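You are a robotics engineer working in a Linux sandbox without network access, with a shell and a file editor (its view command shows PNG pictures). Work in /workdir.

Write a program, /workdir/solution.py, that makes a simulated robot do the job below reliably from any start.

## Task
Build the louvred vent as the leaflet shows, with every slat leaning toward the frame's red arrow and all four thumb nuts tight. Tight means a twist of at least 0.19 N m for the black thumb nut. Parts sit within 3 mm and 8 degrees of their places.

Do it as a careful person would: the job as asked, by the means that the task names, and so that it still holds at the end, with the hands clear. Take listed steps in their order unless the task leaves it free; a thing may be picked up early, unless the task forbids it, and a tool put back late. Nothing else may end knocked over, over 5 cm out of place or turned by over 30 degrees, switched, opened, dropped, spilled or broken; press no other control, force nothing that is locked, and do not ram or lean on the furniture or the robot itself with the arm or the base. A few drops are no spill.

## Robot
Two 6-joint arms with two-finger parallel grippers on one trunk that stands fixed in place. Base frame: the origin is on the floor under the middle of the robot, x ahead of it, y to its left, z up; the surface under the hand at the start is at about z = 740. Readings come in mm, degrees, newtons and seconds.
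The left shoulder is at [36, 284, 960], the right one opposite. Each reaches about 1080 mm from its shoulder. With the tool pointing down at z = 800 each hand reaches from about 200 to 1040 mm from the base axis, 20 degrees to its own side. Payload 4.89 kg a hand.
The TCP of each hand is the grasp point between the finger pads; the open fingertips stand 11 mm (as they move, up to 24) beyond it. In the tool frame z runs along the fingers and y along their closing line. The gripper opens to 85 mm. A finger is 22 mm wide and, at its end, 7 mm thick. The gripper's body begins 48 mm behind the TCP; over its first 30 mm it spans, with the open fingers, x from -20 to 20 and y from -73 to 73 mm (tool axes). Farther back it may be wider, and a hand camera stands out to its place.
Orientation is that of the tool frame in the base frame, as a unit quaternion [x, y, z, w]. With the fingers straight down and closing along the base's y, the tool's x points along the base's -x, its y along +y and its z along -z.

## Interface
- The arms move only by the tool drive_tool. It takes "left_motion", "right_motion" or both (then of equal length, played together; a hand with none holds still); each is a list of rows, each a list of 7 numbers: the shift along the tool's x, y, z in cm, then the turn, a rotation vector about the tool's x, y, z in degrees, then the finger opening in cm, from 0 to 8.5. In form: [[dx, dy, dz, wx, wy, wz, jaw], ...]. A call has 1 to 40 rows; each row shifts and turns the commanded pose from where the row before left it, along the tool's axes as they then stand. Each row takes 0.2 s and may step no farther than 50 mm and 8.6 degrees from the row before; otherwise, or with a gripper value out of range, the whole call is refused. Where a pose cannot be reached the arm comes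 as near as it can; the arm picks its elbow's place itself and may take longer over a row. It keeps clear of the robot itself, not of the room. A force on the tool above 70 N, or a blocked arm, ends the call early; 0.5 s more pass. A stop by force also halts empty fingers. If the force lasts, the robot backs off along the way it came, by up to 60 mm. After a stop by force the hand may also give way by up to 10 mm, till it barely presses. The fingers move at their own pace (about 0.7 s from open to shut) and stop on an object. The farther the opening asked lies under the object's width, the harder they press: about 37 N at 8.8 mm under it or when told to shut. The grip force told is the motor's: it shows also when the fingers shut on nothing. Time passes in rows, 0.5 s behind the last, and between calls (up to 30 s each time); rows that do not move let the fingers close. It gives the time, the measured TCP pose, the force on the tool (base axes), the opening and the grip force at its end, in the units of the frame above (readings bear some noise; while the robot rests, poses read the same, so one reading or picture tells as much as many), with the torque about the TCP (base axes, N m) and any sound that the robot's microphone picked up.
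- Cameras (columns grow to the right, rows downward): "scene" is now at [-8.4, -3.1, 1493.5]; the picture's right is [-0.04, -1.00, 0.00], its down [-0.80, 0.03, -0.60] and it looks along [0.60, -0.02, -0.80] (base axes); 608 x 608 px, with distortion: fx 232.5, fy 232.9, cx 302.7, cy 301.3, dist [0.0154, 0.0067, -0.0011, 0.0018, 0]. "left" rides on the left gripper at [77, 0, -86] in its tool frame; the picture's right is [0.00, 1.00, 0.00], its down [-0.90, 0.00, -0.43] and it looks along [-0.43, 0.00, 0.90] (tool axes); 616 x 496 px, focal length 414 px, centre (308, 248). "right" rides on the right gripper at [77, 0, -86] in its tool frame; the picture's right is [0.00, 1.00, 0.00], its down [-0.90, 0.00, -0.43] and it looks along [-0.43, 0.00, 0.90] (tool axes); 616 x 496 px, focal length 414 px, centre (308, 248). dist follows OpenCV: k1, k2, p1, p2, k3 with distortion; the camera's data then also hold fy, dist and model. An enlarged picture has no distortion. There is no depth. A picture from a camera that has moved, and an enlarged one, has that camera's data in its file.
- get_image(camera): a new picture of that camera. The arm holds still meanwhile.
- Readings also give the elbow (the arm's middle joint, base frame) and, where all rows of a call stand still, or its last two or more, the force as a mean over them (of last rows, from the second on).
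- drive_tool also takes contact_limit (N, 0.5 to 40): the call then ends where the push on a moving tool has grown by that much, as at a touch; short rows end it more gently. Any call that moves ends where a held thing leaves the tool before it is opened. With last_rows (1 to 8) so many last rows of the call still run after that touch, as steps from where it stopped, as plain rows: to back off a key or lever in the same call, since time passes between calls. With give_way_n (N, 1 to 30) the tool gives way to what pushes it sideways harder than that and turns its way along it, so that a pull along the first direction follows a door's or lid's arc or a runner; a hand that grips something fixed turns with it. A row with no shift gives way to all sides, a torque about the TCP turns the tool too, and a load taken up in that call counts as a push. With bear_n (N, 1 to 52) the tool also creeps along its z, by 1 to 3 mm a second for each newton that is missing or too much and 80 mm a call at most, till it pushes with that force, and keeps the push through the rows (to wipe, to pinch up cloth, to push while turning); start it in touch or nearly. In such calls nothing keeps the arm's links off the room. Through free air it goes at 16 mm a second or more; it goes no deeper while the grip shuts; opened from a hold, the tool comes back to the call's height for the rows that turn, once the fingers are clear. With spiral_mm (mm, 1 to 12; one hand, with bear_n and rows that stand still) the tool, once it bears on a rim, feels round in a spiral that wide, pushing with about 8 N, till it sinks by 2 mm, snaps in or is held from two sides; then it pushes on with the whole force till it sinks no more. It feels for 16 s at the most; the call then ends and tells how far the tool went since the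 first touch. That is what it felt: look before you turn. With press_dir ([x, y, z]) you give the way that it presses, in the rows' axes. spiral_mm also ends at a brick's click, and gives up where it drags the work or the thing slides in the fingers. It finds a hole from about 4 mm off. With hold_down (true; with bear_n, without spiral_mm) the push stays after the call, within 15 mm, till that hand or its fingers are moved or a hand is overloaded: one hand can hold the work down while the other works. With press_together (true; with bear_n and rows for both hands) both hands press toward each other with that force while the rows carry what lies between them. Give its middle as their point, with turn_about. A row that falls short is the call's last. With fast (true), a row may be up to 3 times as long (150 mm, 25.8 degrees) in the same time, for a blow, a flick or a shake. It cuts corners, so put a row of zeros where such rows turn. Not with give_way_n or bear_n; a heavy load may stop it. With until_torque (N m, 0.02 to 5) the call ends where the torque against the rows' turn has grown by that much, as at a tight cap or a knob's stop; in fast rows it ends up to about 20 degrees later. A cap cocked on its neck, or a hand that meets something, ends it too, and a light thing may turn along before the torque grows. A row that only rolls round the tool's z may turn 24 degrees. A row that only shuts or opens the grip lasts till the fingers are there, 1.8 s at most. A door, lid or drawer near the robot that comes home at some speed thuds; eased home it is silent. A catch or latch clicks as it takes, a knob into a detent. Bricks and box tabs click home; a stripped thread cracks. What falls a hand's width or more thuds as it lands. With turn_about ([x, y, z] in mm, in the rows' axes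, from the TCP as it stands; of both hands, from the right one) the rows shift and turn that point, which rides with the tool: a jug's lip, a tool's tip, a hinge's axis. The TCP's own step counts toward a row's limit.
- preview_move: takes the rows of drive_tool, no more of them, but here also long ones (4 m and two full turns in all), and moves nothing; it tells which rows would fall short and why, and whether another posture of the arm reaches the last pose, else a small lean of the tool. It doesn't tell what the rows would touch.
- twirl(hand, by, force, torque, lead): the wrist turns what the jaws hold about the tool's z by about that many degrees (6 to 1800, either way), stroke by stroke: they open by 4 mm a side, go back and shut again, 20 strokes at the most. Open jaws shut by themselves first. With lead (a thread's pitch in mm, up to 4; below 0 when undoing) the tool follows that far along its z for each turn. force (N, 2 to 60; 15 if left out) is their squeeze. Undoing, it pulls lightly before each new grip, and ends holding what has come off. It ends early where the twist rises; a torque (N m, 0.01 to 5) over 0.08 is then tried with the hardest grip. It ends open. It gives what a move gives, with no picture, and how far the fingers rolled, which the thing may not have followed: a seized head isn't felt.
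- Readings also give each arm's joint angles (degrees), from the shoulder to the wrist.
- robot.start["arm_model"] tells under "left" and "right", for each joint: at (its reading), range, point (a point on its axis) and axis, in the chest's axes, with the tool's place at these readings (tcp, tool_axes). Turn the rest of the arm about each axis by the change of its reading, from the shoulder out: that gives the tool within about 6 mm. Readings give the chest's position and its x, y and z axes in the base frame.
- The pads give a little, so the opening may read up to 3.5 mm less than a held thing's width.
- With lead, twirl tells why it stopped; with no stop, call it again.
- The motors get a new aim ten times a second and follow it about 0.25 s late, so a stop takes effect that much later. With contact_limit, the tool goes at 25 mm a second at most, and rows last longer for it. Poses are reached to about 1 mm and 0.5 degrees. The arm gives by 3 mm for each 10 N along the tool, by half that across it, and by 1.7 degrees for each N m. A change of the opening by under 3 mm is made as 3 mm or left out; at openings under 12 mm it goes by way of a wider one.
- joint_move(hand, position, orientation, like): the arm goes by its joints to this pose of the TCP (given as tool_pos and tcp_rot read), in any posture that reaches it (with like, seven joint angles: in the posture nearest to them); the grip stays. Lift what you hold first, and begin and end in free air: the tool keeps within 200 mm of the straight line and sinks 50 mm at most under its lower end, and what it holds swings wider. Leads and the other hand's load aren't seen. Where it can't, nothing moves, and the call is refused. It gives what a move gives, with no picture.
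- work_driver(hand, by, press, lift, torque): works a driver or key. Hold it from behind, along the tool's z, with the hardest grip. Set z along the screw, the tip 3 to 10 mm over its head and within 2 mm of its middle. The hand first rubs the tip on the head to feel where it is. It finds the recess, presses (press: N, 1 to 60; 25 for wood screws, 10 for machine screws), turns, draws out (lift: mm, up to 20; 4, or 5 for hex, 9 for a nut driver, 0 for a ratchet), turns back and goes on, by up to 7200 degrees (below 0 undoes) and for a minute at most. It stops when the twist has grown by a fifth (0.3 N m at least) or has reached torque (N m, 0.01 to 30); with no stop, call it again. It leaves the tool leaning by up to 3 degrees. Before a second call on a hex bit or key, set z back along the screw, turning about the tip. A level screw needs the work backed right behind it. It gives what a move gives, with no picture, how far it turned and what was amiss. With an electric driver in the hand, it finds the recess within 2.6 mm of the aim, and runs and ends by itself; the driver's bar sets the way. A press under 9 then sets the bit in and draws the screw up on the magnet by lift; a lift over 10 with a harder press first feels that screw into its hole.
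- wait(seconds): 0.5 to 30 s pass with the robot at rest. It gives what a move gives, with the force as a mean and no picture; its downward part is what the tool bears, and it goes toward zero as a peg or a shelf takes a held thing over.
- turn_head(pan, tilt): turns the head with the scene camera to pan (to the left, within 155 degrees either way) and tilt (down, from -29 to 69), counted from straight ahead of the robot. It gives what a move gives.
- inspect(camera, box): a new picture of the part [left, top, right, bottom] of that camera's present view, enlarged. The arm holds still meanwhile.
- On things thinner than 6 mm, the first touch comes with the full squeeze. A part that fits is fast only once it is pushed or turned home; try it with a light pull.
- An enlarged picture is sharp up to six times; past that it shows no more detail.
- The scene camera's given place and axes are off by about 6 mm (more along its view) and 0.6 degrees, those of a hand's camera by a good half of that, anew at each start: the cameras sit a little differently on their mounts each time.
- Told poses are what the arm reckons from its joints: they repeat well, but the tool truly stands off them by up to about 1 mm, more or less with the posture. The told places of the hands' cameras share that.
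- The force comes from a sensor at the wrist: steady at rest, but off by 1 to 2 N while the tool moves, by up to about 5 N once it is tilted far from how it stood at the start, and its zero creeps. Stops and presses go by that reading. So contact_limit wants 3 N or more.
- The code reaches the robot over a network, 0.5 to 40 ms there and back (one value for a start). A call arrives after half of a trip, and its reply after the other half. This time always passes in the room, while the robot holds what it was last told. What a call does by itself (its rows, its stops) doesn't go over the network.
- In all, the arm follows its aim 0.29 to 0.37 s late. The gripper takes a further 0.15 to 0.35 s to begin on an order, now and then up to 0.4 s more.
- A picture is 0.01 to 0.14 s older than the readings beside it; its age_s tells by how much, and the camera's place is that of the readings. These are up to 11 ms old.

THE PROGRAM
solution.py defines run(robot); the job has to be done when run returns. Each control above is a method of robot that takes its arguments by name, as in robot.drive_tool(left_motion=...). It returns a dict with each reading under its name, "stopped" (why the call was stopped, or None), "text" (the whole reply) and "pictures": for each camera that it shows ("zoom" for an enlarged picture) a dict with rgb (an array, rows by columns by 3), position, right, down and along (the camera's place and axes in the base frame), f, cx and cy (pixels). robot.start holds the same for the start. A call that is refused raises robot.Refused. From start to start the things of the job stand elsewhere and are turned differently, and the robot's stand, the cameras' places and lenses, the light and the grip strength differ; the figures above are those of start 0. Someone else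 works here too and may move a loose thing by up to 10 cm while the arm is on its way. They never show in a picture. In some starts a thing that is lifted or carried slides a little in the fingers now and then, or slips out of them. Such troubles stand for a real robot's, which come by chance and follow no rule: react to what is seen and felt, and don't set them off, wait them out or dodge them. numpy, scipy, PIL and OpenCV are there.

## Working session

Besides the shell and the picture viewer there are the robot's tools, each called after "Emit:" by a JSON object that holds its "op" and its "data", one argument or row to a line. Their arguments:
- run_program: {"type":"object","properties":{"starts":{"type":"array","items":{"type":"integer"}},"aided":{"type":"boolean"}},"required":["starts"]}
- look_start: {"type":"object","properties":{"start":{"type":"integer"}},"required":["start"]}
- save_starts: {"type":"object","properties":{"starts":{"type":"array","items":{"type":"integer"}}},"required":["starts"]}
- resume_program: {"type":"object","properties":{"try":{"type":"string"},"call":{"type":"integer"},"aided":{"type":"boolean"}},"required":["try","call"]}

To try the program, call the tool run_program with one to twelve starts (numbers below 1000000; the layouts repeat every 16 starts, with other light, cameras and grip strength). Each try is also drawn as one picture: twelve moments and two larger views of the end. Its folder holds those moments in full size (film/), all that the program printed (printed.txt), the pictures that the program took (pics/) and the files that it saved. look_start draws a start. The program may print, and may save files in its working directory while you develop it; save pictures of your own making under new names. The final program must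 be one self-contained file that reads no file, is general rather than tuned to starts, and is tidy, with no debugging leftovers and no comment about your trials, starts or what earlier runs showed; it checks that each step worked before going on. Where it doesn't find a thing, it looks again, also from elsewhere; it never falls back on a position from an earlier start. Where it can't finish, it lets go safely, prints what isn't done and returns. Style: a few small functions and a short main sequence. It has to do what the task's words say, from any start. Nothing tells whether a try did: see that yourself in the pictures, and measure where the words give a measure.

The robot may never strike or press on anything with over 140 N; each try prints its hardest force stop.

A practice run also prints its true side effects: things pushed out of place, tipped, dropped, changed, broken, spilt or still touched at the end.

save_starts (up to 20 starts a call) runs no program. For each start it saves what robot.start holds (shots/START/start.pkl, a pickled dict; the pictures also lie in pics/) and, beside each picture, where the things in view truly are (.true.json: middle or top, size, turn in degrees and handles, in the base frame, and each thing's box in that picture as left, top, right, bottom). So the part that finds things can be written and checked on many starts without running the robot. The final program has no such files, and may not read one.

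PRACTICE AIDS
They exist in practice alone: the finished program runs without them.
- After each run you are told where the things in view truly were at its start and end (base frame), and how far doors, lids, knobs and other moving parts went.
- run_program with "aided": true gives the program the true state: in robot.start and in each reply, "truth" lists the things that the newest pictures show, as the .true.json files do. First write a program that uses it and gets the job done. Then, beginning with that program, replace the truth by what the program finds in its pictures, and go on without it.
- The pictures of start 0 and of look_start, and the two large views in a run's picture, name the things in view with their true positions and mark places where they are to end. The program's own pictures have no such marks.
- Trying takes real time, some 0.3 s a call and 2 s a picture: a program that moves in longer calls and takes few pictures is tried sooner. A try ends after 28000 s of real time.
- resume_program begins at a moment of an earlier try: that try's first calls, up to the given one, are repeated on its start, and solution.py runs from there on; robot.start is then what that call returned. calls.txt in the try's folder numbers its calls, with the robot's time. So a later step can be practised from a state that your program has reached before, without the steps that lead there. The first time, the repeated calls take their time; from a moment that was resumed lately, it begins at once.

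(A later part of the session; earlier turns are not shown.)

```bash
cd /workdir && ls && cat build.sh && wc -l src/*.py
```

```text
build.sh
data
dev
mont.py
pics
runs
shots
solution.py
src
start0
tmp
#!/bin/bash
# ./build.sh dev [extra.py]  |  ./build.sh final
cd /workdir
if [ "$1" = final ]; then cat src/*.py | grep -v '# dev$' > solution.py
else cat src/*.py $2 dev/hooks.py > solution.py; fi
python -c "import solution" && wc -l solution.py
  114 src/00_geometry.py
  118 src/10_shapes.py
  168 src/20_vision.py
  150 src/25_survey.py
  116 src/30_arm.py
  207 src/40_bench.py
  137 src/50_plan.py
  293 src/60_skills.py
 1303 total
```

```bash
cd /workdir && cat src/00_geometry.py src/10_shapes.py
```

```text
"""Builds the louvred vent: combs, slats, sleeves, guard and thumb nuts, in the leaflet's order.

Lengths are in mm, angles in degrees, poses are 4 x 4 matrices in the base frame.
"""
from functools import cache, cached_property
from itertools import product
from typing import NamedTuple

import cv2
import numpy as np
from numpy.linalg import inv, norm
from scipy.fft import irfft2, next_fast_len, rfft2
from scipy.spatial import ConvexHull
from scipy.spatial.transform import Rotation

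cv2.setNumThreads(1)

TABLE = 740
SIDES = (-1, 1)


# ---------------------------------------------------------------- geometry

def shift(x=0, y=0, z=0):
    pose = np.eye(4)
    pose[:3, 3] = x, y, z
    return pose


def turn(x=0, y=0, z=0):
    pose = np.eye(4)
    pose[:3, :3] = cv2.Rodrigues(np.radians([x, y, z]))[0]
    return pose


def turn_of(pose):
    return Rotation.from_matrix(pose[:3, :3]).as_rotvec(degrees=True)


def apply(pose, points):
    return np.asarray(points) @ pose[:3, :3].T + pose[:3, 3]


def motion(step):
    return shift(*step[:3]) @ turn(*step[3:])


def level(pose):
    """Upright axes at a pose's origin, with y along the heading of the pose's y."""
    return shift(*pose[:3, 3]) @ turn(z=np.degrees(np.arctan2(-pose[0, 1], pose[1, 1])))


def on_table(pose):
    return shift(z=TABLE - pose[2, 3]) @ level(pose)


def wrapped(angle):
    return (angle + 180) % 360 - 180


def unit(vectors):
    return vectors / (norm(vectors, axis=-1, keepdims=True) + 1e-9)


class Solid:
    """A convex body: its corners, the planes that bound it and points along its edges."""

    def __init__(self, corners):
        self.corners = np.array(corners, float)
        hull = ConvexHull(self.corners)
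        self.planes, self.triangles = np.unique(hull.equations.round(4), axis=0), self.corners[hull.simplices]

    def points(self):
        return np.vstack([np.linspace(a, b, int(norm(b - a) / 3) + 2)
                          for triangle in self.triangles for a, b in zip(triangle, np.roll(triangle, 1, 0))])


def box(xs, ys, zs):
    return Solid(list(product(xs, ys, zs)))


def prism(outline, zs):
    return Solid([(x, y, z) for x, y in outline for z in zs])


def rod(radius, zs, x=0, y=0, facets=20):
    angles = np.arange(facets) * 2 * np.pi / facets
    return prism(zip(x + radius * np.cos(angles), y + radius * np.sin(angles)), zs)


def pierced(solids, eye, points, reach):
    """Which rays from the eye meet a solid within reach times the way to their point."""
    planes = np.vstack([solid.planes for solid in solids]).astype('f4')
    firsts = np.cumsum([0] + [len(solid.planes) for solid in solids[:-1]])
    slope = planes[:, :3] @ (points - eye).T.astype('f4') + np.float32(1e-9)
    way = -(planes[:, :3] @ eye + planes[:, 3]).astype('f4')[:, None] / slope
    enter = np.maximum.reduceat(np.where(slope < 0, way, 0), firsts)
    leave = np.minimum.reduceat(np.where(slope > 0, way, reach), firsts)
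    return (np.maximum(enter, 0) < np.minimum(leave, reach)).any(0)


def gap(solids, points):
    """The least distance from the solids to the points; below zero where they overlap."""
    return min((points @ solid.planes[:, :3].T + solid.planes[:, 3]).max(1).min(initial=99) for solid in solids)


def first(entry):
    return entry[0]


def best(scored):
    return max(scored, key=first)[1]


# ---------------------------------------------------------------- shapes

# Mixes of red, green and blue in which a colour stands out. Metal may stand out either way.
TINTS = {'teal': (-1, .5, .5), 'dark': (-.5, -.4, -.1), 'black': (-1.1, -.3, .75), 'pale': (-1, 0, 1.3), 'red': (1, -1, 0),
         'grey': (-1.2, 0, 1.2), 'bright': (0, .3, .7), 'metal': (-1.3, 0, 1.8)}
STUDS = [(104 * i, 58 * j) for i, j in ((-1, -1), (1, 1), (1, -1), (-1, 1))]
SLOTS = (np.arange(8) - 3.5) * 21


class Shape:
    """A rigid kind of thing. Its body and each mark on it is a tint with convex solids.

    rests lists how it may lie, as a turn about its y and a height. It looks alike every period degrees.
    """

    def __init__(self, name, body, *marks, rests=((0, 0),), period=180):
        self.name, self.solids, self.period = name, body[1], period
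        self.layers = [layer for layer in (body, *marks) if layer[0]]
        self.details = [solid for tint, solids in marks if tint in ('dark', 'metal') for solid in solids]
        self.rests = [shift(z=TABLE + height) @ turn(y=tilt) for tilt, height in rests]
        self.corners = np.vstack([solid.corners for solid in self.solids])
        self.radius = norm(self.corners, axis=1).max()

    @cached_property
    def points(self):
        points = np.vstack([solid.points() for solid in self.solids + self.details])
        return points[np.unique((points / 1.5).round(), axis=0, return_index=True)[1]]


def frame_shape():
    """The tray's sides are in the shade, so they are cut away under its white top faces."""
    profile, tray = [(0, 7), (2, 7), (6, 2), (8, 2)], []
    for s in SIDES:
        tray += [box((-124, 124), (45 * s, 76 * s), (1.9, 2)), box((90 * s, 124 * s), (-76, 76), (1.9, 2)),
                 Solid([(i * (130 - inset), s * (82 - inset), z) for i in SIDES for inset, z in profile]),
                 Solid([(s * (130 - inset), i * (82 - inset), z) for i in SIDES for inset, z in profile])]
    arrow = prism([(124, 0), (98, 22), (98, -22)], (2, 2.3))
    studs = [rod(radius, zs, x, y, 10) for x, y in STUDS for radius, zs in ((3, (2, 58)), (2.3, (58, 63)))]
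    return Shape('frame', ('bright', tray), ('red', [arrow]), ('metal', studs), period=360)


def comb_shape():
    body = [box((-11, 11), (-116, 116), (-10, -8))]
    for wall in (-11, -9), (9, 11):
        body.append(box(wall, (-116, 116), (-10, -4)))
        for a, b in zip([-116, *(SLOTS + 1.2)], [*(SLOTS - 1.2), 116]):
            top = [(a + 1.7 * (a > -116), 10), (b - 1.7 * (b < 116), 10)]
            body.append(Solid([(x, y, z) for y, z in [*product((a, b), (-5, 8)), *top] for x in wall]))
    holes = [rod(3.5, (-8, -7.9), 0, 104 * s) for s in SIDES]
    return Shape('comb', ('black', body), ('bright', holes), rests=[(0, 10), (90, 11), (180, 10)])


def slat_shape():
    blade = Solid([(6.15 * s + .65 * t, y, 7.4 * s - .55 * t) for s, t, y in product(SIDES, SIDES, (-43.8, 43.8))])
    foot, tab = box((-7, -5.3), (-71.6, 71.6), (-19.8, -7.4)), box((5.3, 7), (-43.8, 43.8), (7.4, 19.8))
    return Shape('slat', ('teal', [foot, blade, tab]), period=360,
                 rests=[(66.4, 3.4), (3, 29), (-113.6, 3.4), (40, 12), (18, 18)])


def guard_shape():
    plate = prism([(x * i, y * j) for x, y in ((64, 118), (69.7, 115.7), (72, 110))
                   for i, j in product(SIDES, SIDES)], (0, 2))
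    holes = [rod(4, (2, 2.1), y, x) for x, y in STUDS]
    return Shape('guard', ('grey', [plate, box((-9, 9), (-45, 45), (2, 22))]), ('metal', holes))


def rack_shape():
    rails, tops = ([box((50 * s, 66 * s), (-125, 125), (low, 21)) for s in SIDES] for low in (0, 20.9))
    screws = [rod(3.5, (6, 6.1), 30 * i, 119 * j) for i, j in product(SIDES, SIDES)]
    return Shape('rack', (None, [box((-68, 68), (-125, 125), (0, 6)), *rails]), ('bright', tops),
                 ('pale', [box((-50, 50), (-125, 125), (6, 6.1))]), ('dark', screws))


def plate_shape():
    screws = [rod(3.5, (6, 6.1), 42 * i, 102 * j) for i, j in product(SIDES, SIDES)]
    pins = [rod(2.5, (6, 18), 28, y, 10) for y in (-82.5, -27.5, 27.5, 82.5)]
    return Shape('pin plate', ('bright', [box((-50, 50), (-110, 110), (5.9, 6))]), ('dark', screws), ('dark', pins),
                 period=360)


def finger_tip(width):
    """How far the fingertips stand beyond the TCP at an opening."""
    return np.sqrt(57.5 ** 2 - (width / 2 - 5.7) ** 2) - 33.2


@cache
def pads_shape(width):
    rounded = [(6 + 5 * np.cos(a), 5 * np.sin(a) - 4.5) for a in np.radians(range(0, 91, 30))]
    return Shape('pads', ('dark', [
        Solid([(i * x, s * (width / 2 + y), finger_tip(width) + z)
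               for x, z in [(11, -37), *rounded] for i in SIDES for y in (0, 6.7)]) for s in SIDES]))


@cache
def hand_shape(width):
    tip, inner, body = finger_tip(width), width / 2, []
    for s in SIDES:
        body.append(Solid([(x, s * (inner + y), tip - z) for x in (-7.5, 7.5)
                           for y, z in ((6, 6), (11.5, 6), (14, 14), (14, 38), (6, 38))]))
        body.append(Solid([(i * x, s * y, z) for i in SIDES for x, y, z in
                           ((14, inner + 2, tip - 40), (14, inner + 14, tip - 38), (14, inner + 34, tip - 48),
                            (20, 73, -60), (20, 60, -80), (20, inner / 2, -80))]))
    return Shape('hand', ('dark', body))


WRIST = [box((-20, 20), (-45, 45), (-80, -48)), box((-56, 42), (-45, 45), (-170, -78)),
         box((40, 96), (-28, 28), (-130, -70)), rod(65, (-310, -170), facets=8)]
FRAME, COMB, SLAT, GUARD = frame_shape(), comb_shape(), slat_shape(), guard_shape()
SLEEVE = Shape('sleeve', ('metal', [rod(7, (-23, 23))]), ('bright', [rod(7, (23 * s, 23.1 * s)) for s in SIDES]),
               ('dark', [rod(3.5, (23 * s, 23.1 * s)) for s in SIDES]), rests=[(0, 23), (90, 7)], period=0)
NUT = Shape('nut', ('black', [rod(12.7, (-2, 8)), rod(7, (-8, -2))]),
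            ('dark', [rod(3.25, (8 * s, 8.1 * s)) for s in SIDES]),
            rests=[(0, 8), (90, 13), (180, 8), (42, 10.6)], period=0)
RACK, PLATE = rack_shape(), plate_shape()
LEAFLET = Shape('leaflet', ('pale', [box((0, 4), (-210, 210), (z, z + 20)) for z in range(0, 320, 20)]),
                rests=[(30, 4)], period=360)
```

```bash
cd /workdir && cat src/20_vision.py src/25_survey.py
```

```text
# ---------------------------------------------------------------- measuring in pictures

class View:
    """A pinhole picture with the camera's pose and the shapes that always block its sight."""

    def __init__(self, rgb, camera, focal, centre, blockers=()):
        self.rgb, self.camera, self.focal, self.centre = rgb.astype('f4'), camera, focal, np.array(centre)
        self.blockers, self.tinted = list(blockers), {}

    def pixels(self, points):
        """Where points given in the camera's axes show."""
        return points[..., :2] / np.maximum(points[..., 2:], 1) * self.focal + self.centre

    def point(self, pixel, height):
        """The point at a height that shows at a pixel."""
        ray = self.camera[:3, :3] @ [*(pixel - self.centre) / self.focal, 1]
        return self.camera[:3, 3] + ray * (height - self.camera[2, 3]) / ray[2]

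    def shows(self, pixels, margin=3):
        return ((pixels > margin) & (pixels < np.array(self.rgb.shape[1::-1]) - margin)).all(-1)

    def sample(self, tint, pixels):
        if tint not in self.tinted:
            self.tinted[tint] = cv2.GaussianBlur(self.rgb @ np.float32(TINTS[tint]), (0, 0), .7)
        return cv2.remap(self.tinted[tint], pixels.astype('f4'), None, cv2.INTER_LINEAR,
                         borderMode=cv2.BORDER_REPLICATE)


def rim(view, solid, seen):
    """Points along a solid's silhouette, closer on its short sides, with their outward directions in the picture."""
    flat = view.pixels(apply(seen, solid.corners))
    order = cv2.convexHull(flat.astype('f4'), returnPoints=False)[:, 0]
    order = np.append(order, order[0])
    sides = np.diff(flat[order], axis=0)
    run = np.append(0, np.cumsum(np.minimum(norm(sides, axis=1), 900) ** .5))
    at = np.interp(np.arange(.5, run[-1]), run, np.arange(len(run)))
    side, part = at.astype(int), (at % 1)[:, None]
    points = solid.corners[order[side]] * (1 - part) + solid.corners[order[side + 1]] * part
    return points, unit(sides[side, ::-1] * [1, -1])


def may_overlap(view, *pair):
    rays = [pose[:3, 3] - view.camera[:3, 3] for _, pose in pair]
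    return norm(unit(rays[0]) - unit(rays[1])) < sum(shape.radius / norm(ray) for (shape, _), ray in zip(pair, rays))


def outline(view, shape, pose, others=()):
    """The visible outline of a shape: for each layer its tint, points and outward directions."""
    seen, layers = inv(view.camera) @ pose, []
    eye = inv(seen)[:3, 3]
    others = [*view.blockers, *(other for other in others if may_overlap(view, (shape, pose), other))]
    for tint, solids in shape.layers:
        points, outward = map(np.vstack, zip(*(rim(view, solid, seen) for solid in solids)))
        ahead = apply(seen, points)
        beside = points + (outward * ahead[:, 2:] * 1.5 / view.focal) @ seen[:2, :3]
        keep = view.shows(view.pixels(ahead)) & (ahead[:, 2] > 20)
        if solids is shape.solids:
            keep[keep] = ~pierced(solids, eye, beside[keep], 9)
        else:
            keep[keep] = ~pierced(shape.solids, eye, points[keep], .998)
        for other, place in others:
            there = inv(place) @ pose
            keep[keep] = ~pierced(other.solids, apply(there, eye), apply(there, beside[keep]), .99)
        if keep.any():
            layers.append((tint, points[keep], outward[keep]))
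    return layers


def edges(view, tint, pixels, outward, reach):
    """How far outward of each pixel the tint falls off, and how sure that edge is (0 to 1)."""
    steps = np.arange(-reach - 2, reach + 2.1)
    profile = view.sample(tint, pixels[:, None] + steps[:, None] * outward[:, None])
    fall = profile[:, :-2] - profile[:, 2:]
    fall = abs(fall) if tint == 'metal' else fall
    before, middle, after = fall[:, :-2], fall[:, 1:-1], fall[:, 2:]
    peaks = np.where((middle >= before) & (middle > after), middle, 0).clip(0)
    top = np.arange(len(pixels)), (peaks * np.exp(-.5 * (steps[2:-2] / reach) ** 2)).argmax(1)
    fine = (before - after)[top] / np.minimum(2 * (before - 2 * middle + after)[top], -1e-3)
    return steps[2:-2][top[1]] + fine.clip(-1, 1), peaks[top] ** 2 / (peaks[top] ** 2 + 10 ** 2)


def solve(marks, poses, spread, values, reach):
    """Moves the values till the outlines lie on the pictures' edges; also gives the share that does.

    marks holds a view and an outline for each pose, in camera axes, that poses(values) gives.
    spread says how far each value may be from zero.
    """
    def project(values):
        return [view.pixels(apply(seen, points))
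                for (view, layers), seen in zip(marks, poses(values)) for _, points, _ in layers]

    strands = [(view, tint, outward) for view, layers in marks for tint, _, outward in layers]
    if not strands:
        return values, 0
    normals, pixels = np.vstack([outward for *_, outward in strands]), project(values)
    found = [edges(view, tint, at, outward, reach) for (view, tint, outward), at in zip(strands, pixels)]
    (offset, sure), pixels = map(np.hstack, zip(*found)), np.vstack(pixels)
    slopes = np.array([((np.vstack(project(values + step)) - pixels) * normals).sum(1) / .01
                       for step in .01 * np.eye(len(values))]).T
    stiffness, change = 1 / np.square(spread), np.zeros(len(values))
    for scale in np.geomspace(reach, max(.7, reach / 4), 5):
        weight = sure / (1 + ((offset - slopes @ change) / scale) ** 2) ** 2 / 4
        change = np.linalg.solve(slopes.T * weight @ slopes + np.diag(stiffness),
                                 slopes.T * weight @ offset - stiffness * values)
    return values + change, np.mean(sure * np.exp(-.5 * (offset - slopes @ change) ** 2 / 1.2 ** 2))


def fit(views, shape, pose, spread, others=(), pivot=None, riders=(), reaches=(8, 4, 2, 2)):
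    """The pose near the given one at which a shape best matches the views, and how well (0 to 1).

    spread says how far it may shift along and turn about the axes of the pivot.
    riders are shapes that move with it, each with its pose on it.
    """
    pivot = level(pose) if pivot is None else pivot
    step, rest = np.zeros(6), inv(pivot) @ pose
    pairs = list(product(views, [(shape, np.eye(4)), *riders]))
    cameras = np.array([inv(view.camera) @ pivot for view, _ in pairs])
    seats = np.array([rest @ seat for _, (_, seat) in pairs])
    for reach in reaches:
        marks = [(view, outline(view, kind, pivot @ motion(step) @ rest @ seat,
                                [other for other in others if kind is shape or other[0] is not kind]))
                 for view, (kind, seat) in pairs]
        step, match = solve(marks, lambda x: cameras @ motion(x) @ seats, spread, step, reach)
    return pivot @ motion(step) @ rest, match


def silhouette(view, solids, pose, corner=(0, 0), size=None, scale=1):
    """The part of a window of the picture that the solids cover."""
    seen, mask = inv(view.camera) @ pose, np.zeros(size or view.rgb.shape[:2], 'u1')
    for solid in solids:
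        flat = (view.pixels(apply(seen, solid.corners)) - corner) / scale
        cv2.fillConvexPoly(mask, cv2.convexHull(np.int32(flat * 16)), 1, shift=4)
    return mask


def edge_sources(view, tint, corner, size, scale, within):
    """A window whose sum over an area is the length of that area's border at which the tint falls off."""
    grid = np.arange(size * 2) * scale / 2 - scale / 4
    grid = np.float32(np.dstack(np.meshgrid(grid, grid)) + corner)
    down, right = np.gradient(cv2.resize(cv2.GaussianBlur(view.sample(tint, grid), (0, 0), 1.5), (size, size)))
    gain = 1 / np.sqrt(down ** 2 + right ** 2 + 8 ** 2)
    if within is not None:
        gain *= cv2.remap(within, grid[::2, ::2], None, cv2.INTER_NEAREST)
    return -np.gradient(down * gain, axis=0) - np.gradient(right * gain, axis=1)


def slide(view, shape, poses, margin, within=None):
    """Slides each pose sideways by up to margin mm to where it suits the picture; gives (score, pose) pairs."""
    middle = apply(inv(view.camera), poses[0][:3, 3])
    zoom = view.focal / middle[2]
    scale = max(1, zoom * shape.radius / 36)
    half, slack = int(1.2 * shape.radius * zoom / scale) + 2, int(margin * zoom / scale) + 1
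    centre, size, found = view.pixels(middle), next_fast_len(2 * (half + slack), True), []
    sources = {tint: rfft2(edge_sources(view, tint, centre - (half + slack) * scale, size, scale, within))
               for tint, _ in shape.layers}
    for pose in poses:
        eye, total = apply(inv(pose), view.camera[:3, 3]), 0
        for tint, solids in shape.layers:
            if solids is not shape.solids:
                hidden = pierced(shape.solids, eye, np.array([solid.corners.mean(0) for solid in solids]), .999)
                solids = [solid for solid, gone in zip(solids, hidden) if not gone]
            mask = silhouette(view, solids, pose, centre - half * scale, (size, size), scale).astype('f4')
            along = irfft2(sources[tint] * rfft2(mask).conj(), mask.shape)[:2 * slack + 1, :2 * slack + 1]
            total += (abs(along) if tint == 'metal' else along) - .3 * np.hypot(*np.gradient(mask)).sum()
        _, score, _, peak = cv2.minMaxLoc(total)
        pixel = view.pixels(apply(inv(view.camera), pose[:3, 3])) + (np.array(peak) - slack) * scale
        found.append((score, shift(*view.point(pixel, pose[2, 3]) - pose[:3, 3]) @ pose))
    return found


# ---------------------------------------------------------------- finding things on the table

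WOOD = np.float32([190, 165, 125])


def balanced(rgb):
    """The picture with exposure and colour cast set so that the table has its usual colour."""
    red, green, blue = np.moveaxis(rgb[::4, ::4].astype('f4'), 2, 0)
    wood = (red > 1.2 * blue) & (green > 1.12 * blue) & (red > 70)
    return rgb * (WOOD / np.median(rgb[::4, ::4][wood], 0) if wood.mean() > .05 else 1)


def camera_pose(picture):
    pose = shift(*picture['position'])
    axes = np.transpose([picture['right'], picture['down'], picture['along']])
    pose[:3, :3] = Rotation.from_matrix(axes).as_matrix()
    return pose


def view_of(picture, camera, blockers=()):
    return View(balanced(picture['rgb']), camera, picture['f'], (picture['cx'] - .5, picture['cy'] - .5), blockers)


def top_view(views):
    """Views from one place joined into one that looks straight down, a millimetre to the pixel."""
    eye = views[0].camera[:3, 3]
    camera, focal = shift(*eye) @ turn(x=180) @ turn(z=90), eye[2] - TABLE
    centre, size = (720 - eye[1], 1200 - eye[0]), (1560, 900)
    total, weight = 0, 1e-20
    for view in views:
        warp = lens(focal, *centre) @ (inv(camera) @ view.camera)[:3, :3] @ inv(lens(view.focal, *view.centre))
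        blend = np.outer(*map(np.hanning, view.rgb.shape[:2])) ** 2
        for shape, pose in view.blockers:
            blend *= ~cover(view, shape.solids, pose)
        tile = cv2.warpPerspective(np.dstack([view.rgb * blend[..., None], blend]).astype('f4'), warp, size)
        total, weight = total + tile[..., :3], weight + tile[..., 3:]
    return View(total / weight, camera, focal, centre, views[0].blockers)


def lens(focal, cx, cy):
    return np.array([[focal, 0, cx], [0, focal, cy], [0, 0, 1]])


class Thing:
    """Something on the table. A part that is built in has a seat: its pose on the frame."""

    def __init__(self, shape, pose):
        self.shape, self.pose, self.seat, self.tight = shape, pose, None, False

    def __getitem__(self, index):
        return (self.shape, self.pose)[index]


def colour_masks(view):
    """The table's pixels and, among them, those of each colour."""
    red, green, blue = np.moveaxis(cv2.GaussianBlur(view.rgb, (0, 0), 1), 2, 0)
    brown = (blue < .76 * red - 3) & (green > .6 * red)
    contours, _ = cv2.findContours(cv2.erode(np.uint8(brown & (red > 140)), np.ones((5, 5))), cv2.RETR_EXTERNAL,
                                   cv2.CHAIN_APPROX_SIMPLE)
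    table = cv2.fillConvexPoly(np.zeros(red.shape, 'u1'), cv2.convexHull(max(contours, key=cv2.contourArea)), 1) > 0
    teal = green + blue > 2.3 * red + 25
    plain, dark = ~teal & ~brown & (red > 0), green < 85
    masks = {'table': table, 'teal': teal, 'red': red > green + 70, 'plain': plain, 'dark': plain & dark,
             'white': plain & (blue > 165), 'grey': plain & ~dark & (blue > .87 * red) & (green < 190)}
    return {colour: mask & table for colour, mask in masks.items()}


def guesses(view, shape, ray, margin, within):
    """For each way that a shape may lie, and either way round, its likeliest pose near a line of sight."""
    for rest in shape.rests:
        x, y, _ = ray[0] + (ray[1] - ray[0]) * (rest[2, 3] - ray[0][2]) / (ray[1] - ray[0])[2]
        span = shape.period if abs(rest[2, 2]) > .9999 else 360
        yaws = np.linspace(0, span, max(1, round(span * min(shape.radius, 150) / 380)), endpoint=False)
        scored = slide(view, shape, [shift(x, y) @ turn(z=yaw) @ rest for yaw in yaws], margin, within)
        winner = best(scored)
        yield winner
        if span == 360:
            yield best([entry for entry in scored if entry[1][:3, 1] @ winner[:3, 1] < 0])


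def likeliest(views, shape, fits, others):
    """Of several fits, the one that explains most of the edges in the views; earlier ones are favoured."""
    def length(pose):
        return sum(len(points) for view in views for _, points, _ in outline(view, shape, pose, others))

    return best([((match - .3) * length(pose) * .97 ** rank, (pose, match)) for rank, (pose, match) in enumerate(fits)])


def identify(view, shape, blob, others):
    """The pose at which a shape explains a patch of the view from above, and its match."""
    spots = np.argwhere(blob)[:, ::-1]
    ray = view.camera[:3, 3], view.point(spots[norm(spots - spots.mean(0), axis=1).argmin()], TABLE)
    spread = {SLAT: (9, 9, .3, 1, 10, 9), FRAME: (30, 30, 9, .6, .6, 9)}.get(shape, (30, 30, .1, .05, .05, 9))
    reaches = (24, 12, 6, 3, 2)[0 if shape.radius > 130 else 2:]
    return likeliest([view], shape, [fit([view], shape, guess, spread, others, reaches=reaches) for guess in guesses(
        view, shape, ray, shape.radius + 5, None if shape is FRAME else grown(blob, 8))], others)


def grown(mask, margin):
    return cv2.dilate(np.uint8(mask), np.ones((2 * margin + 1,) * 2))


def cover(view, solids, pose):
    return grown(silhouette(view, solids, pose), 4) > 0


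def unexplained(view, masks, shape, things):
    """The pixels of a shape's colour that the known things don't account for."""
    free = masks[WANTED[shape][1]].copy()
    for kind, pose in things:
        backdrop = kind in (FRAME, PLATE, GUARD, RACK)[:{SLEEVE: 2}.get(shape)]
        free &= ~cover(view, kind.solids, pose) | backdrop & (masks['dark'] | masks['teal'])
        free &= ~cover(view, kind.details, pose) | masks['teal']
    return free


def largest_patch(mask):
    _, labels = cv2.connectedComponents(grown(mask, 2))
    return mask & (labels == np.bincount(labels[mask], minlength=1).argmax())


# For each shape: how many there are, its colour, the least patch of that (mm2) and the least match.
WANTED = {LEAFLET: (1, 'white', 30000, .4), FRAME: (1, 'red', 150, .5), GUARD: (1, 'grey', 8000, .5),
          PLATE: (1, 'white', 8000, .5), RACK: (1, 'white', 2500, .45), COMB: (2, 'dark', 2200, .6),
          SLAT: (8, 'teal', 250, .55), NUT: (4, 'dark', 250, .45), SLEEVE: (4, 'plain', 20, .5)}


def search(view, things, shapes=WANTED):
    """Adds to the things those that the view shows besides them."""
    masks = colour_masks(view)
    for shape in shapes:
        count, _, patch, least = WANTED[shape]
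        count -= sum(thing.shape is shape for thing in things)
        if count <= 0:
            continue
        free, found = unexplained(view, masks, shape, things), []
        while (blob := largest_patch(free)).sum() >= patch:
            pose, match = identify(view, shape, blob, things)
            thing = Thing(shape, pose)
            thing.match = match  # dev
            explained = cover(view, shape.solids, pose) & free
            if DEBUG: print('   ', shape.name, blob.sum(), pose[:3, 3], round(match, 2), explained.sum())  # dev
            if match > least and explained.sum() >= patch:
                found.append((match, thing))
                blob = explained
            free &= ~blob
        things += [thing for _, thing in sorted(found, key=lambda entry: -entry[0])[:count]]
DEBUG = False  # dev
```

```bash
cd /workdir && cat src/30_arm.py src/40_bench.py
```

```text
# ---------------------------------------------------------------- arms

DOWN = turn(y=180)
MOUNT = shift(76.8, 0, -86.2) @ turn(y=-25.5) @ turn(z=90)


class Setback(Exception):
    """A step didn't work; the table has to be looked at again."""


def lean_and_yaw(tool):
    """A tool's attitude as a lean out of the vertical after a turn about it."""
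    axis = np.array([tool[1, 2], -tool[0, 2], 0])
    lean = unit(axis) * np.degrees(np.arctan2(norm(axis), -tool[2, 2]))
    upright = turn(*-lean) @ tool @ DOWN
    return lean, np.degrees(np.arctan2(upright[1, 0], upright[0, 0]))


class Arm:
    def __init__(self, robot, side):
        self.robot, self.side, self.sign = robot, side, 1 if side == 'left' else -1
        self.base = np.array([60, 420 * self.sign, 960])
        self.home = shift(480, 580 * self.sign, 1060) @ DOWN
        self.mount, self.jaw = MOUNT, 85
        self.load = self.hold = None
        self.read(robot.start)

    def read(self, reply):
        self.pose = shift(*reply[f'{self.side}_tool_pos'])
        self.pose[:3, :3] = Rotation.from_quat(reply[f'{self.side}_tcp_rot']).as_matrix()
        self.width, self.force, self.torque = (
            np.array(reply[f'{self.side}_{name}']) for name in ('grip_width', 'force', 'wrist_torque'))
        return reply

    def posture(self, tool):
        """How far the arm stretches for a tool pose, the wrist's roll and the arm's heading."""
        wrist = tool[:3, 3] - 242 * tool[:3, 2] - self.base
        heading = np.arctan2(wrist[1], wrist[0]) + self.sign * np.arcsin(min(1, 134 / norm(wrist[:2])))
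        across = np.array([-np.sin(heading), np.cos(heading), 0])
        link = unit(np.cross(tool[:3, 2], across))
        roll = np.arctan2(-tool[:3, 1] @ link, -tool[:3, 0] @ link)
        return norm(wrist + 134 * self.sign * across - 100 * link), np.degrees(roll), np.degrees(heading)

    def reaches(self, tool, spare=0):
        stretch, roll, _ = self.posture(tool)
        return 200 < stretch < 810 - spare and abs(roll) < 170 - 2 * spare and tool[2, 2] < -.5

    def path(self, start, goal, step=45):
        """Poses on the straight way to a goal, rolling the way that the wrist can."""
        (lean, yaw), (goal_lean, goal_yaw) = lean_and_yaw(start), lean_and_yaw(goal)
        swing = sum(self.posture(goal)[1:]) - sum(self.posture(start)[1:])
        swing += wrapped(goal_yaw - yaw - swing)
        way, tilt = goal[:3, 3] - start[:3, 3], goal_lean - lean
        count = int(max(norm(way) / step, (abs(swing) + norm(tilt)) / 8.4)) + 1
        return [shift(*start[:3, 3] + t * way) @ turn(*lean + t * tilt) @ turn(z=yaw + t * swing) @ DOWN
                for t in np.arange(1, count + 1) / count]

    def drive(self, steps, **limits):
        """Plays steps of the tool; tells why they were stopped, if they were."""
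        rows = [[*map(float, [*step[:3, 3] / 10, *turn_of(step), self.jaw / 10])] for step in steps]
        for first in range(0, len(rows), 40):
            reply = self.read(self.robot.drive_tool(**{f'{self.side}_motion': rows[first:first + 40]}, **limits))
            if reply['stopped']:
                log('stopped', self.pose[:3, 3], self.force, self.width, reply['stopped'][:60])  # dev
                return reply['stopped']
        return None

    def move(self, *goals, step=45, **limits):
        poses = [self.pose]
        for goal in goals:
            poses += self.path(poses[-1], goal, step)
        return self.drive([inv(a) @ b for a, b in zip(poses, poses[1:])], **limits)

    def settle(self, goal):
        """Takes out what is left of an error, in the whole millimetres and half degrees that the arm follows."""
        for _ in range(2):
            way, angle = goal[:3, 3] - self.pose[:3, 3], turn_of(goal @ inv(self.pose))
            error = np.array([way.round() * (abs(way) > (.65, .65, 1.5)), (angle * 2).round() / 2 * (abs(angle) > (.6, .6, .33))])
            if not error.any() or abs(error).max() > 4:
                break
            self.drive([motion((error @ self.pose[:3, :3]).ravel())])

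    def grip(self, jaw, rows=1, **limits):
        self.jaw = jaw
        self.drive([np.eye(4)] * rows, **limits)

    def view(self):
        picture = self.robot.get_image(camera=self.side)['pictures'][self.side]
        tool = camera_pose(picture) @ inv(MOUNT)
        tool[:3, 3] = self.pose[:3, 3]
        fingers = [(shape(round(float(self.width), 1)), tool) for shape in (pads_shape, hand_shape)]
        return view_of(picture, tool @ self.mount, fingers)


def calibrate(arm, views, frame):
    """Finds how the hand's camera sits, from its own fingertips and from views of the frame."""
    def poses(values):
        camera = inv(MOUNT @ motion(values[:6]))
        return [seen for tool in tools for seen in (camera @ inv(tool) @ frame @ motion(values[6:]), camera)]

    tools, values = [view.blockers[0][1] for view in views], np.zeros(12)
    for reach in 24, 24, 16, 8, 4, 2, 2:
        marks = []
        for view, tool in zip(views, tools):
            view.camera, pads = tool @ MOUNT @ motion(values[:6]), view.blockers[0][0]
            points, outward = map(np.vstack, zip(*(rim(view, pad, inv(view.camera) @ tool) for pad in pads.solids)))
            back, inner = points[:, 2].max() - points[:, 2], abs(points[:, 1]) < abs(points[:, 1]).min() + .1
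            bare = (back < 6) | inner & (back < 30)
            marks += [(view, outline(view, FRAME, frame @ motion(values[6:]))),
                      (view, [('dark', points[bare], outward[bare])])]
        values, match = solve(marks, poses, (4, 4, 6, .5, .5, .5, 20, 20, .1, .02, .02, 5), values, reach)
    arm.mount = MOUNT @ motion(values[:6])
    log('calibrated', arm.side, values, match)  # dev
    return frame @ motion(values[6:]), match


# ---------------------------------------------------------------- what is where

CLEAR = TABLE + 90


class Bench:
    """The robot's arms and what it knows of the table."""

    def __init__(self, robot):
        self.robot, self.arms = robot, [Arm(robot, 'left'), Arm(robot, 'right')]
        self.things, self.tried = [], []
        self.scene_error = self.overview = None

    @property
    def frame(self):
        for thing in self.things:
            if thing.shape is FRAME:
                return thing
        raise Setback('the frame is not in sight')

    def loose(self, shape):
        return [thing for thing in self.things if thing.shape is shape and thing.seat is None]

    def built(self, *shapes):
        return [thing for thing in self.things if thing.shape in shapes and thing.seat is not None]

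    def besides(self, *things):
        return [thing for thing in self.things if thing not in (*things, *(arm.load for arm in self.arms))]

    def obstacles(self, *ignored):
        return np.vstack([np.zeros((0, 3))] + [apply(pose, shape.points) for shape, pose in self.besides(*ignored)])

    def move_frame(self, pose):
        self.frame.pose = pose
        for thing in self.built(*WANTED):
            thing.pose = pose @ thing.seat


def clearance(tool, jaw, points):
    """How near the hand comes to the table or to any of the points."""
    pads, body = pads_shape(jaw).solids, [*hand_shape(jaw).solids, *WRIST]
    height = min(apply(tool, solid.corners)[:, 2].min() + 9 * (solid in pads) for solid in pads + body) - TABLE
    points = apply(inv(tool), points)
    points = points[(abs(points[:, 0]) < 115) & (abs(points[:, 1]) < 95) & (points[:, 2] < 45)]
    return gap(pads + body, points) if height > 6 else -9


def lowest(arm, tool):
    """The height of the lowest bit of the fingers or of what they hold."""
    points = [apply(tool, pads_shape(round(arm.jaw)).corners)]
    if arm.load:
        points.append(apply(tool @ arm.hold, arm.load.shape.corners))
    return np.vstack(points)[:, 2].min()


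def travel(bench, arm, goal):
    """Takes a hand to a pose: over the things on the table, round the leaflet and with the other arm away."""
    for other in bench.arms:
        if other is not arm and goal is not arm.home:
            park(bench, other)
    start, end = (shift(z=max(0, CLEAR - lowest(arm, tool))) @ tool for tool in (arm.pose, goal))
    tall = bench.obstacles(*(thing for thing in bench.things if thing.shape is not LEAFLET))
    for back in 0, 50, 100, 150, 200:
        route = [shift(-back if tool[0, 3] > 650 else 0) @ tool for tool in (start, end)]
        poses = arm.path(*route, 25)[:-1]
        if all(clearance(tool, 85, tall) > 5 for tool in poses) and not (arm.load and any(
                gap(arm.load.shape.solids, apply(inv(tool @ arm.hold), tall)) < 10 for tool in poses)):
            break
    if stop := arm.move(start, *(route if back else []), end, goal):
        raise Setback(f'the {arm.side} hand was stopped on its way: {stop}')


def park(bench, arm):
    if norm(arm.pose[:3, 3] - arm.home[:3, 3]) > 20:
        travel(bench, arm, arm.home)


def vantage(bench, arm, point, distance, yaw):
    """A free tool pose, near the given yaw, from which the hand's camera looks down at a point."""
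    x, y = unit((point - arm.base)[:2])
    points = bench.obstacles()
    for slant, swing in product((0, 12, 24, 36, 48), (0, 30, -30, 60, -60, 90, -90, 135, -135, 180)):
        tool = (shift(*point) @ turn(slant * y, -slant * x) @ turn(z=yaw + swing) @ DOWN @ turn(y=-8)
                @ shift(z=-distance) @ turn(y=-4) @ turn(z=90) @ inv(MOUNT))
        if arm.reaches(tool) and clearance(tool, 85, points) > 20:
            return tool
    raise Setback(f'the {arm.side} hand has no view of {point.round()}')


def look_at(bench, arm, point, distance, yaw=None):
    """Brings the open hand over a point and takes a picture."""
    arm.jaw = 85
    yaw = lean_and_yaw(arm.pose)[1] if yaw is None else yaw
    travel(bench, arm, vantage(bench, arm, point, distance, yaw))
    return arm.view()


def close_view(bench, arm, thing, yaw=None):
    return look_at(bench, arm, thing.pose[:3, 3], max(210, 2.2 * thing.shape.radius), yaw)


def overlook(bench):
    """Takes the arms out of the way and a sharp picture of the whole table."""
    for arm in bench.arms:
        park(bench, arm)
    scene, tiles = bench.robot.get_image(camera='scene')['pictures']['scene'], []
    spots = [(900, y, 290) for y in (420, -50, -520)] + [(540, y, 215) for y in (480, 130, -220, -570)]
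    for x, y, half in spots:
        right, down, along = apply(inv(camera_pose(scene)), [x, y, TABLE])
        window = [int(np.clip(scene['c' + axis] + scene['f'] * (at + side * half) / along, 0, len(scene['rgb'])))
                  for side in SIDES for axis, at in (('x', right), ('y', down))]
        picture = bench.robot.inspect(camera='scene', box=window)['pictures']['zoom']
        tiles.append(view_of(picture, camera_pose(picture)))
    return top_view(tiles)


def survey(bench):
    """Finds the frame and all loose things anew."""
    view = bench.overview = overlook(bench)
    view.camera = bench.scene_error @ view.camera
    if frame_fit(bench, view)[1] < .45:
        found = []
        search(view, found, [FRAME])
        if not found:
            raise Setback('the frame is not in sight')
        bench.move_frame(on_table(found[0].pose))
    loads = [arm.load for arm in bench.arms if arm.load]
    for arm in bench.arms:
        if arm.load:
            arm.load.pose = arm.pose @ arm.hold
    bench.things = [bench.frame, *bench.built(*WANTED), *bench.loose(RACK), *bench.loose(PLATE), *loads]
    search(view, bench.things)
    log('survey', ' '.join(f'{shape.name}:{len(bench.loose(shape))}' for shape in WANTED))  # dev
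    for thing in bench.things: thing.seat is None and log('found', thing)  # dev
    show('survey', view, bench.things)  # dev


def scan(bench, shape):
    """Looks over the table with the hands' cameras for a part that the head can't see."""
    for arm in bench.arms:
        spots = [(x, y * arm.sign, TABLE) for x, y in ((860, 150), (830, 450), (560, 480), (530, 150))]
        for spot in bench.frame.pose[:3, 3], *spots:
            view = top_view([look_at(bench, arm, np.array(spot), 340)])
            search(view, bench.things, [shape])
            show('scan', view, bench.things)  # dev
            if bench.loose(shape):
                return
    raise Setback(f'no loose {shape.name} is in sight')


def prepare(bench):
    """Finds the frame and tunes all three cameras on it."""
    bench.things = []
    bench.robot.turn_head(pan=0, tilt=48)
    search(overlook(bench), bench.things, [LEAFLET, FRAME])
    first_seen = bench.frame.pose
    bench.frame.pose = on_table(first_seen)
    for arm in bench.arms:
        views = [close_view(bench, arm, bench.frame, yaw * arm.sign) for yaw in (-100, -10, 80)]
        bench.frame.pose, match = calibrate(arm, views, best(slide(views[1], FRAME, [bench.frame.pose], 60)))
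        show('calibration', views, [bench.frame])  # dev
        if match < .72:
            raise Setback(f'the frame does not show clearly to the {arm.side} hand')
    seen, match = fit([overlook(bench)], FRAME, first_seen, (5, 5, 3, .2, .2, 2))
    if match < .6 or norm((seen - first_seen)[:3, 3]) > 4:
        raise Setback('the frame was moved')
    bench.scene_error = bench.frame.pose @ inv(seen)


def inspect_part(bench, arm, part, yaw):
    """Looks at a loose part from close by and settles how it lies."""
    view, others, shape = close_view(bench, arm, part, yaw), bench.besides(part), part.shape
    ray = bench.overview.camera[:3, 3], part.pose[:3, 3]
    poses = [best(slide(view, shape, [part.pose], 15))]
    if shape in (SLAT, NUT):
        poses += guesses(view, shape, ray, 12, None)
    spread = (5, 5, 4, 3, 10, 5) if shape is SLAT else (5, 5, .05, .05, .05, 5)
    pose, match = likeliest([view], shape, [fit([view], shape, pose, spread, others) for pose in poses], others)
    log('inspect', Thing(shape, pose), match)  # dev
    show('inspect', view, [(shape, pose)])  # dev
    if match < .45:
        raise Setback(f'the {shape.name} is not where it was')
    part.pose = pose
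    for other in others:
        near = norm((other.pose - pose)[:3, 3]) < other.shape.radius + shape.radius + 20
        if near and other.seat is None and other.shape not in (LEAFLET, FRAME):
            upright = 4 if other.shape is SLAT else .05
            moved, match = fit([view], *other, (2, 2, upright, .05, upright, 1), bench.besides(other))
            other.pose = moved if match > .6 else other.pose
    return view


def frame_fit(bench, view):
    riders = [(thing.shape, thing.seat) for thing in bench.built(COMB, GUARD)]
    others = [thing for thing in bench.things if thing is not bench.frame]
    return fit([view], *bench.frame, (2, 2, .05, .02, .02, .7), others, riders=riders, reaches=(12, 6, 3, 2))


def check_frame(bench, view):
    """Follows small moves of the frame."""
    pose, match = frame_fit(bench, view)
    log('frame', offset(level(pose), bench.frame.pose, pose), match, Thing(FRAME, pose))  # dev
    if match < .4:
        raise Setback('the frame is not where it was')
    bench.move_frame(pose)
```

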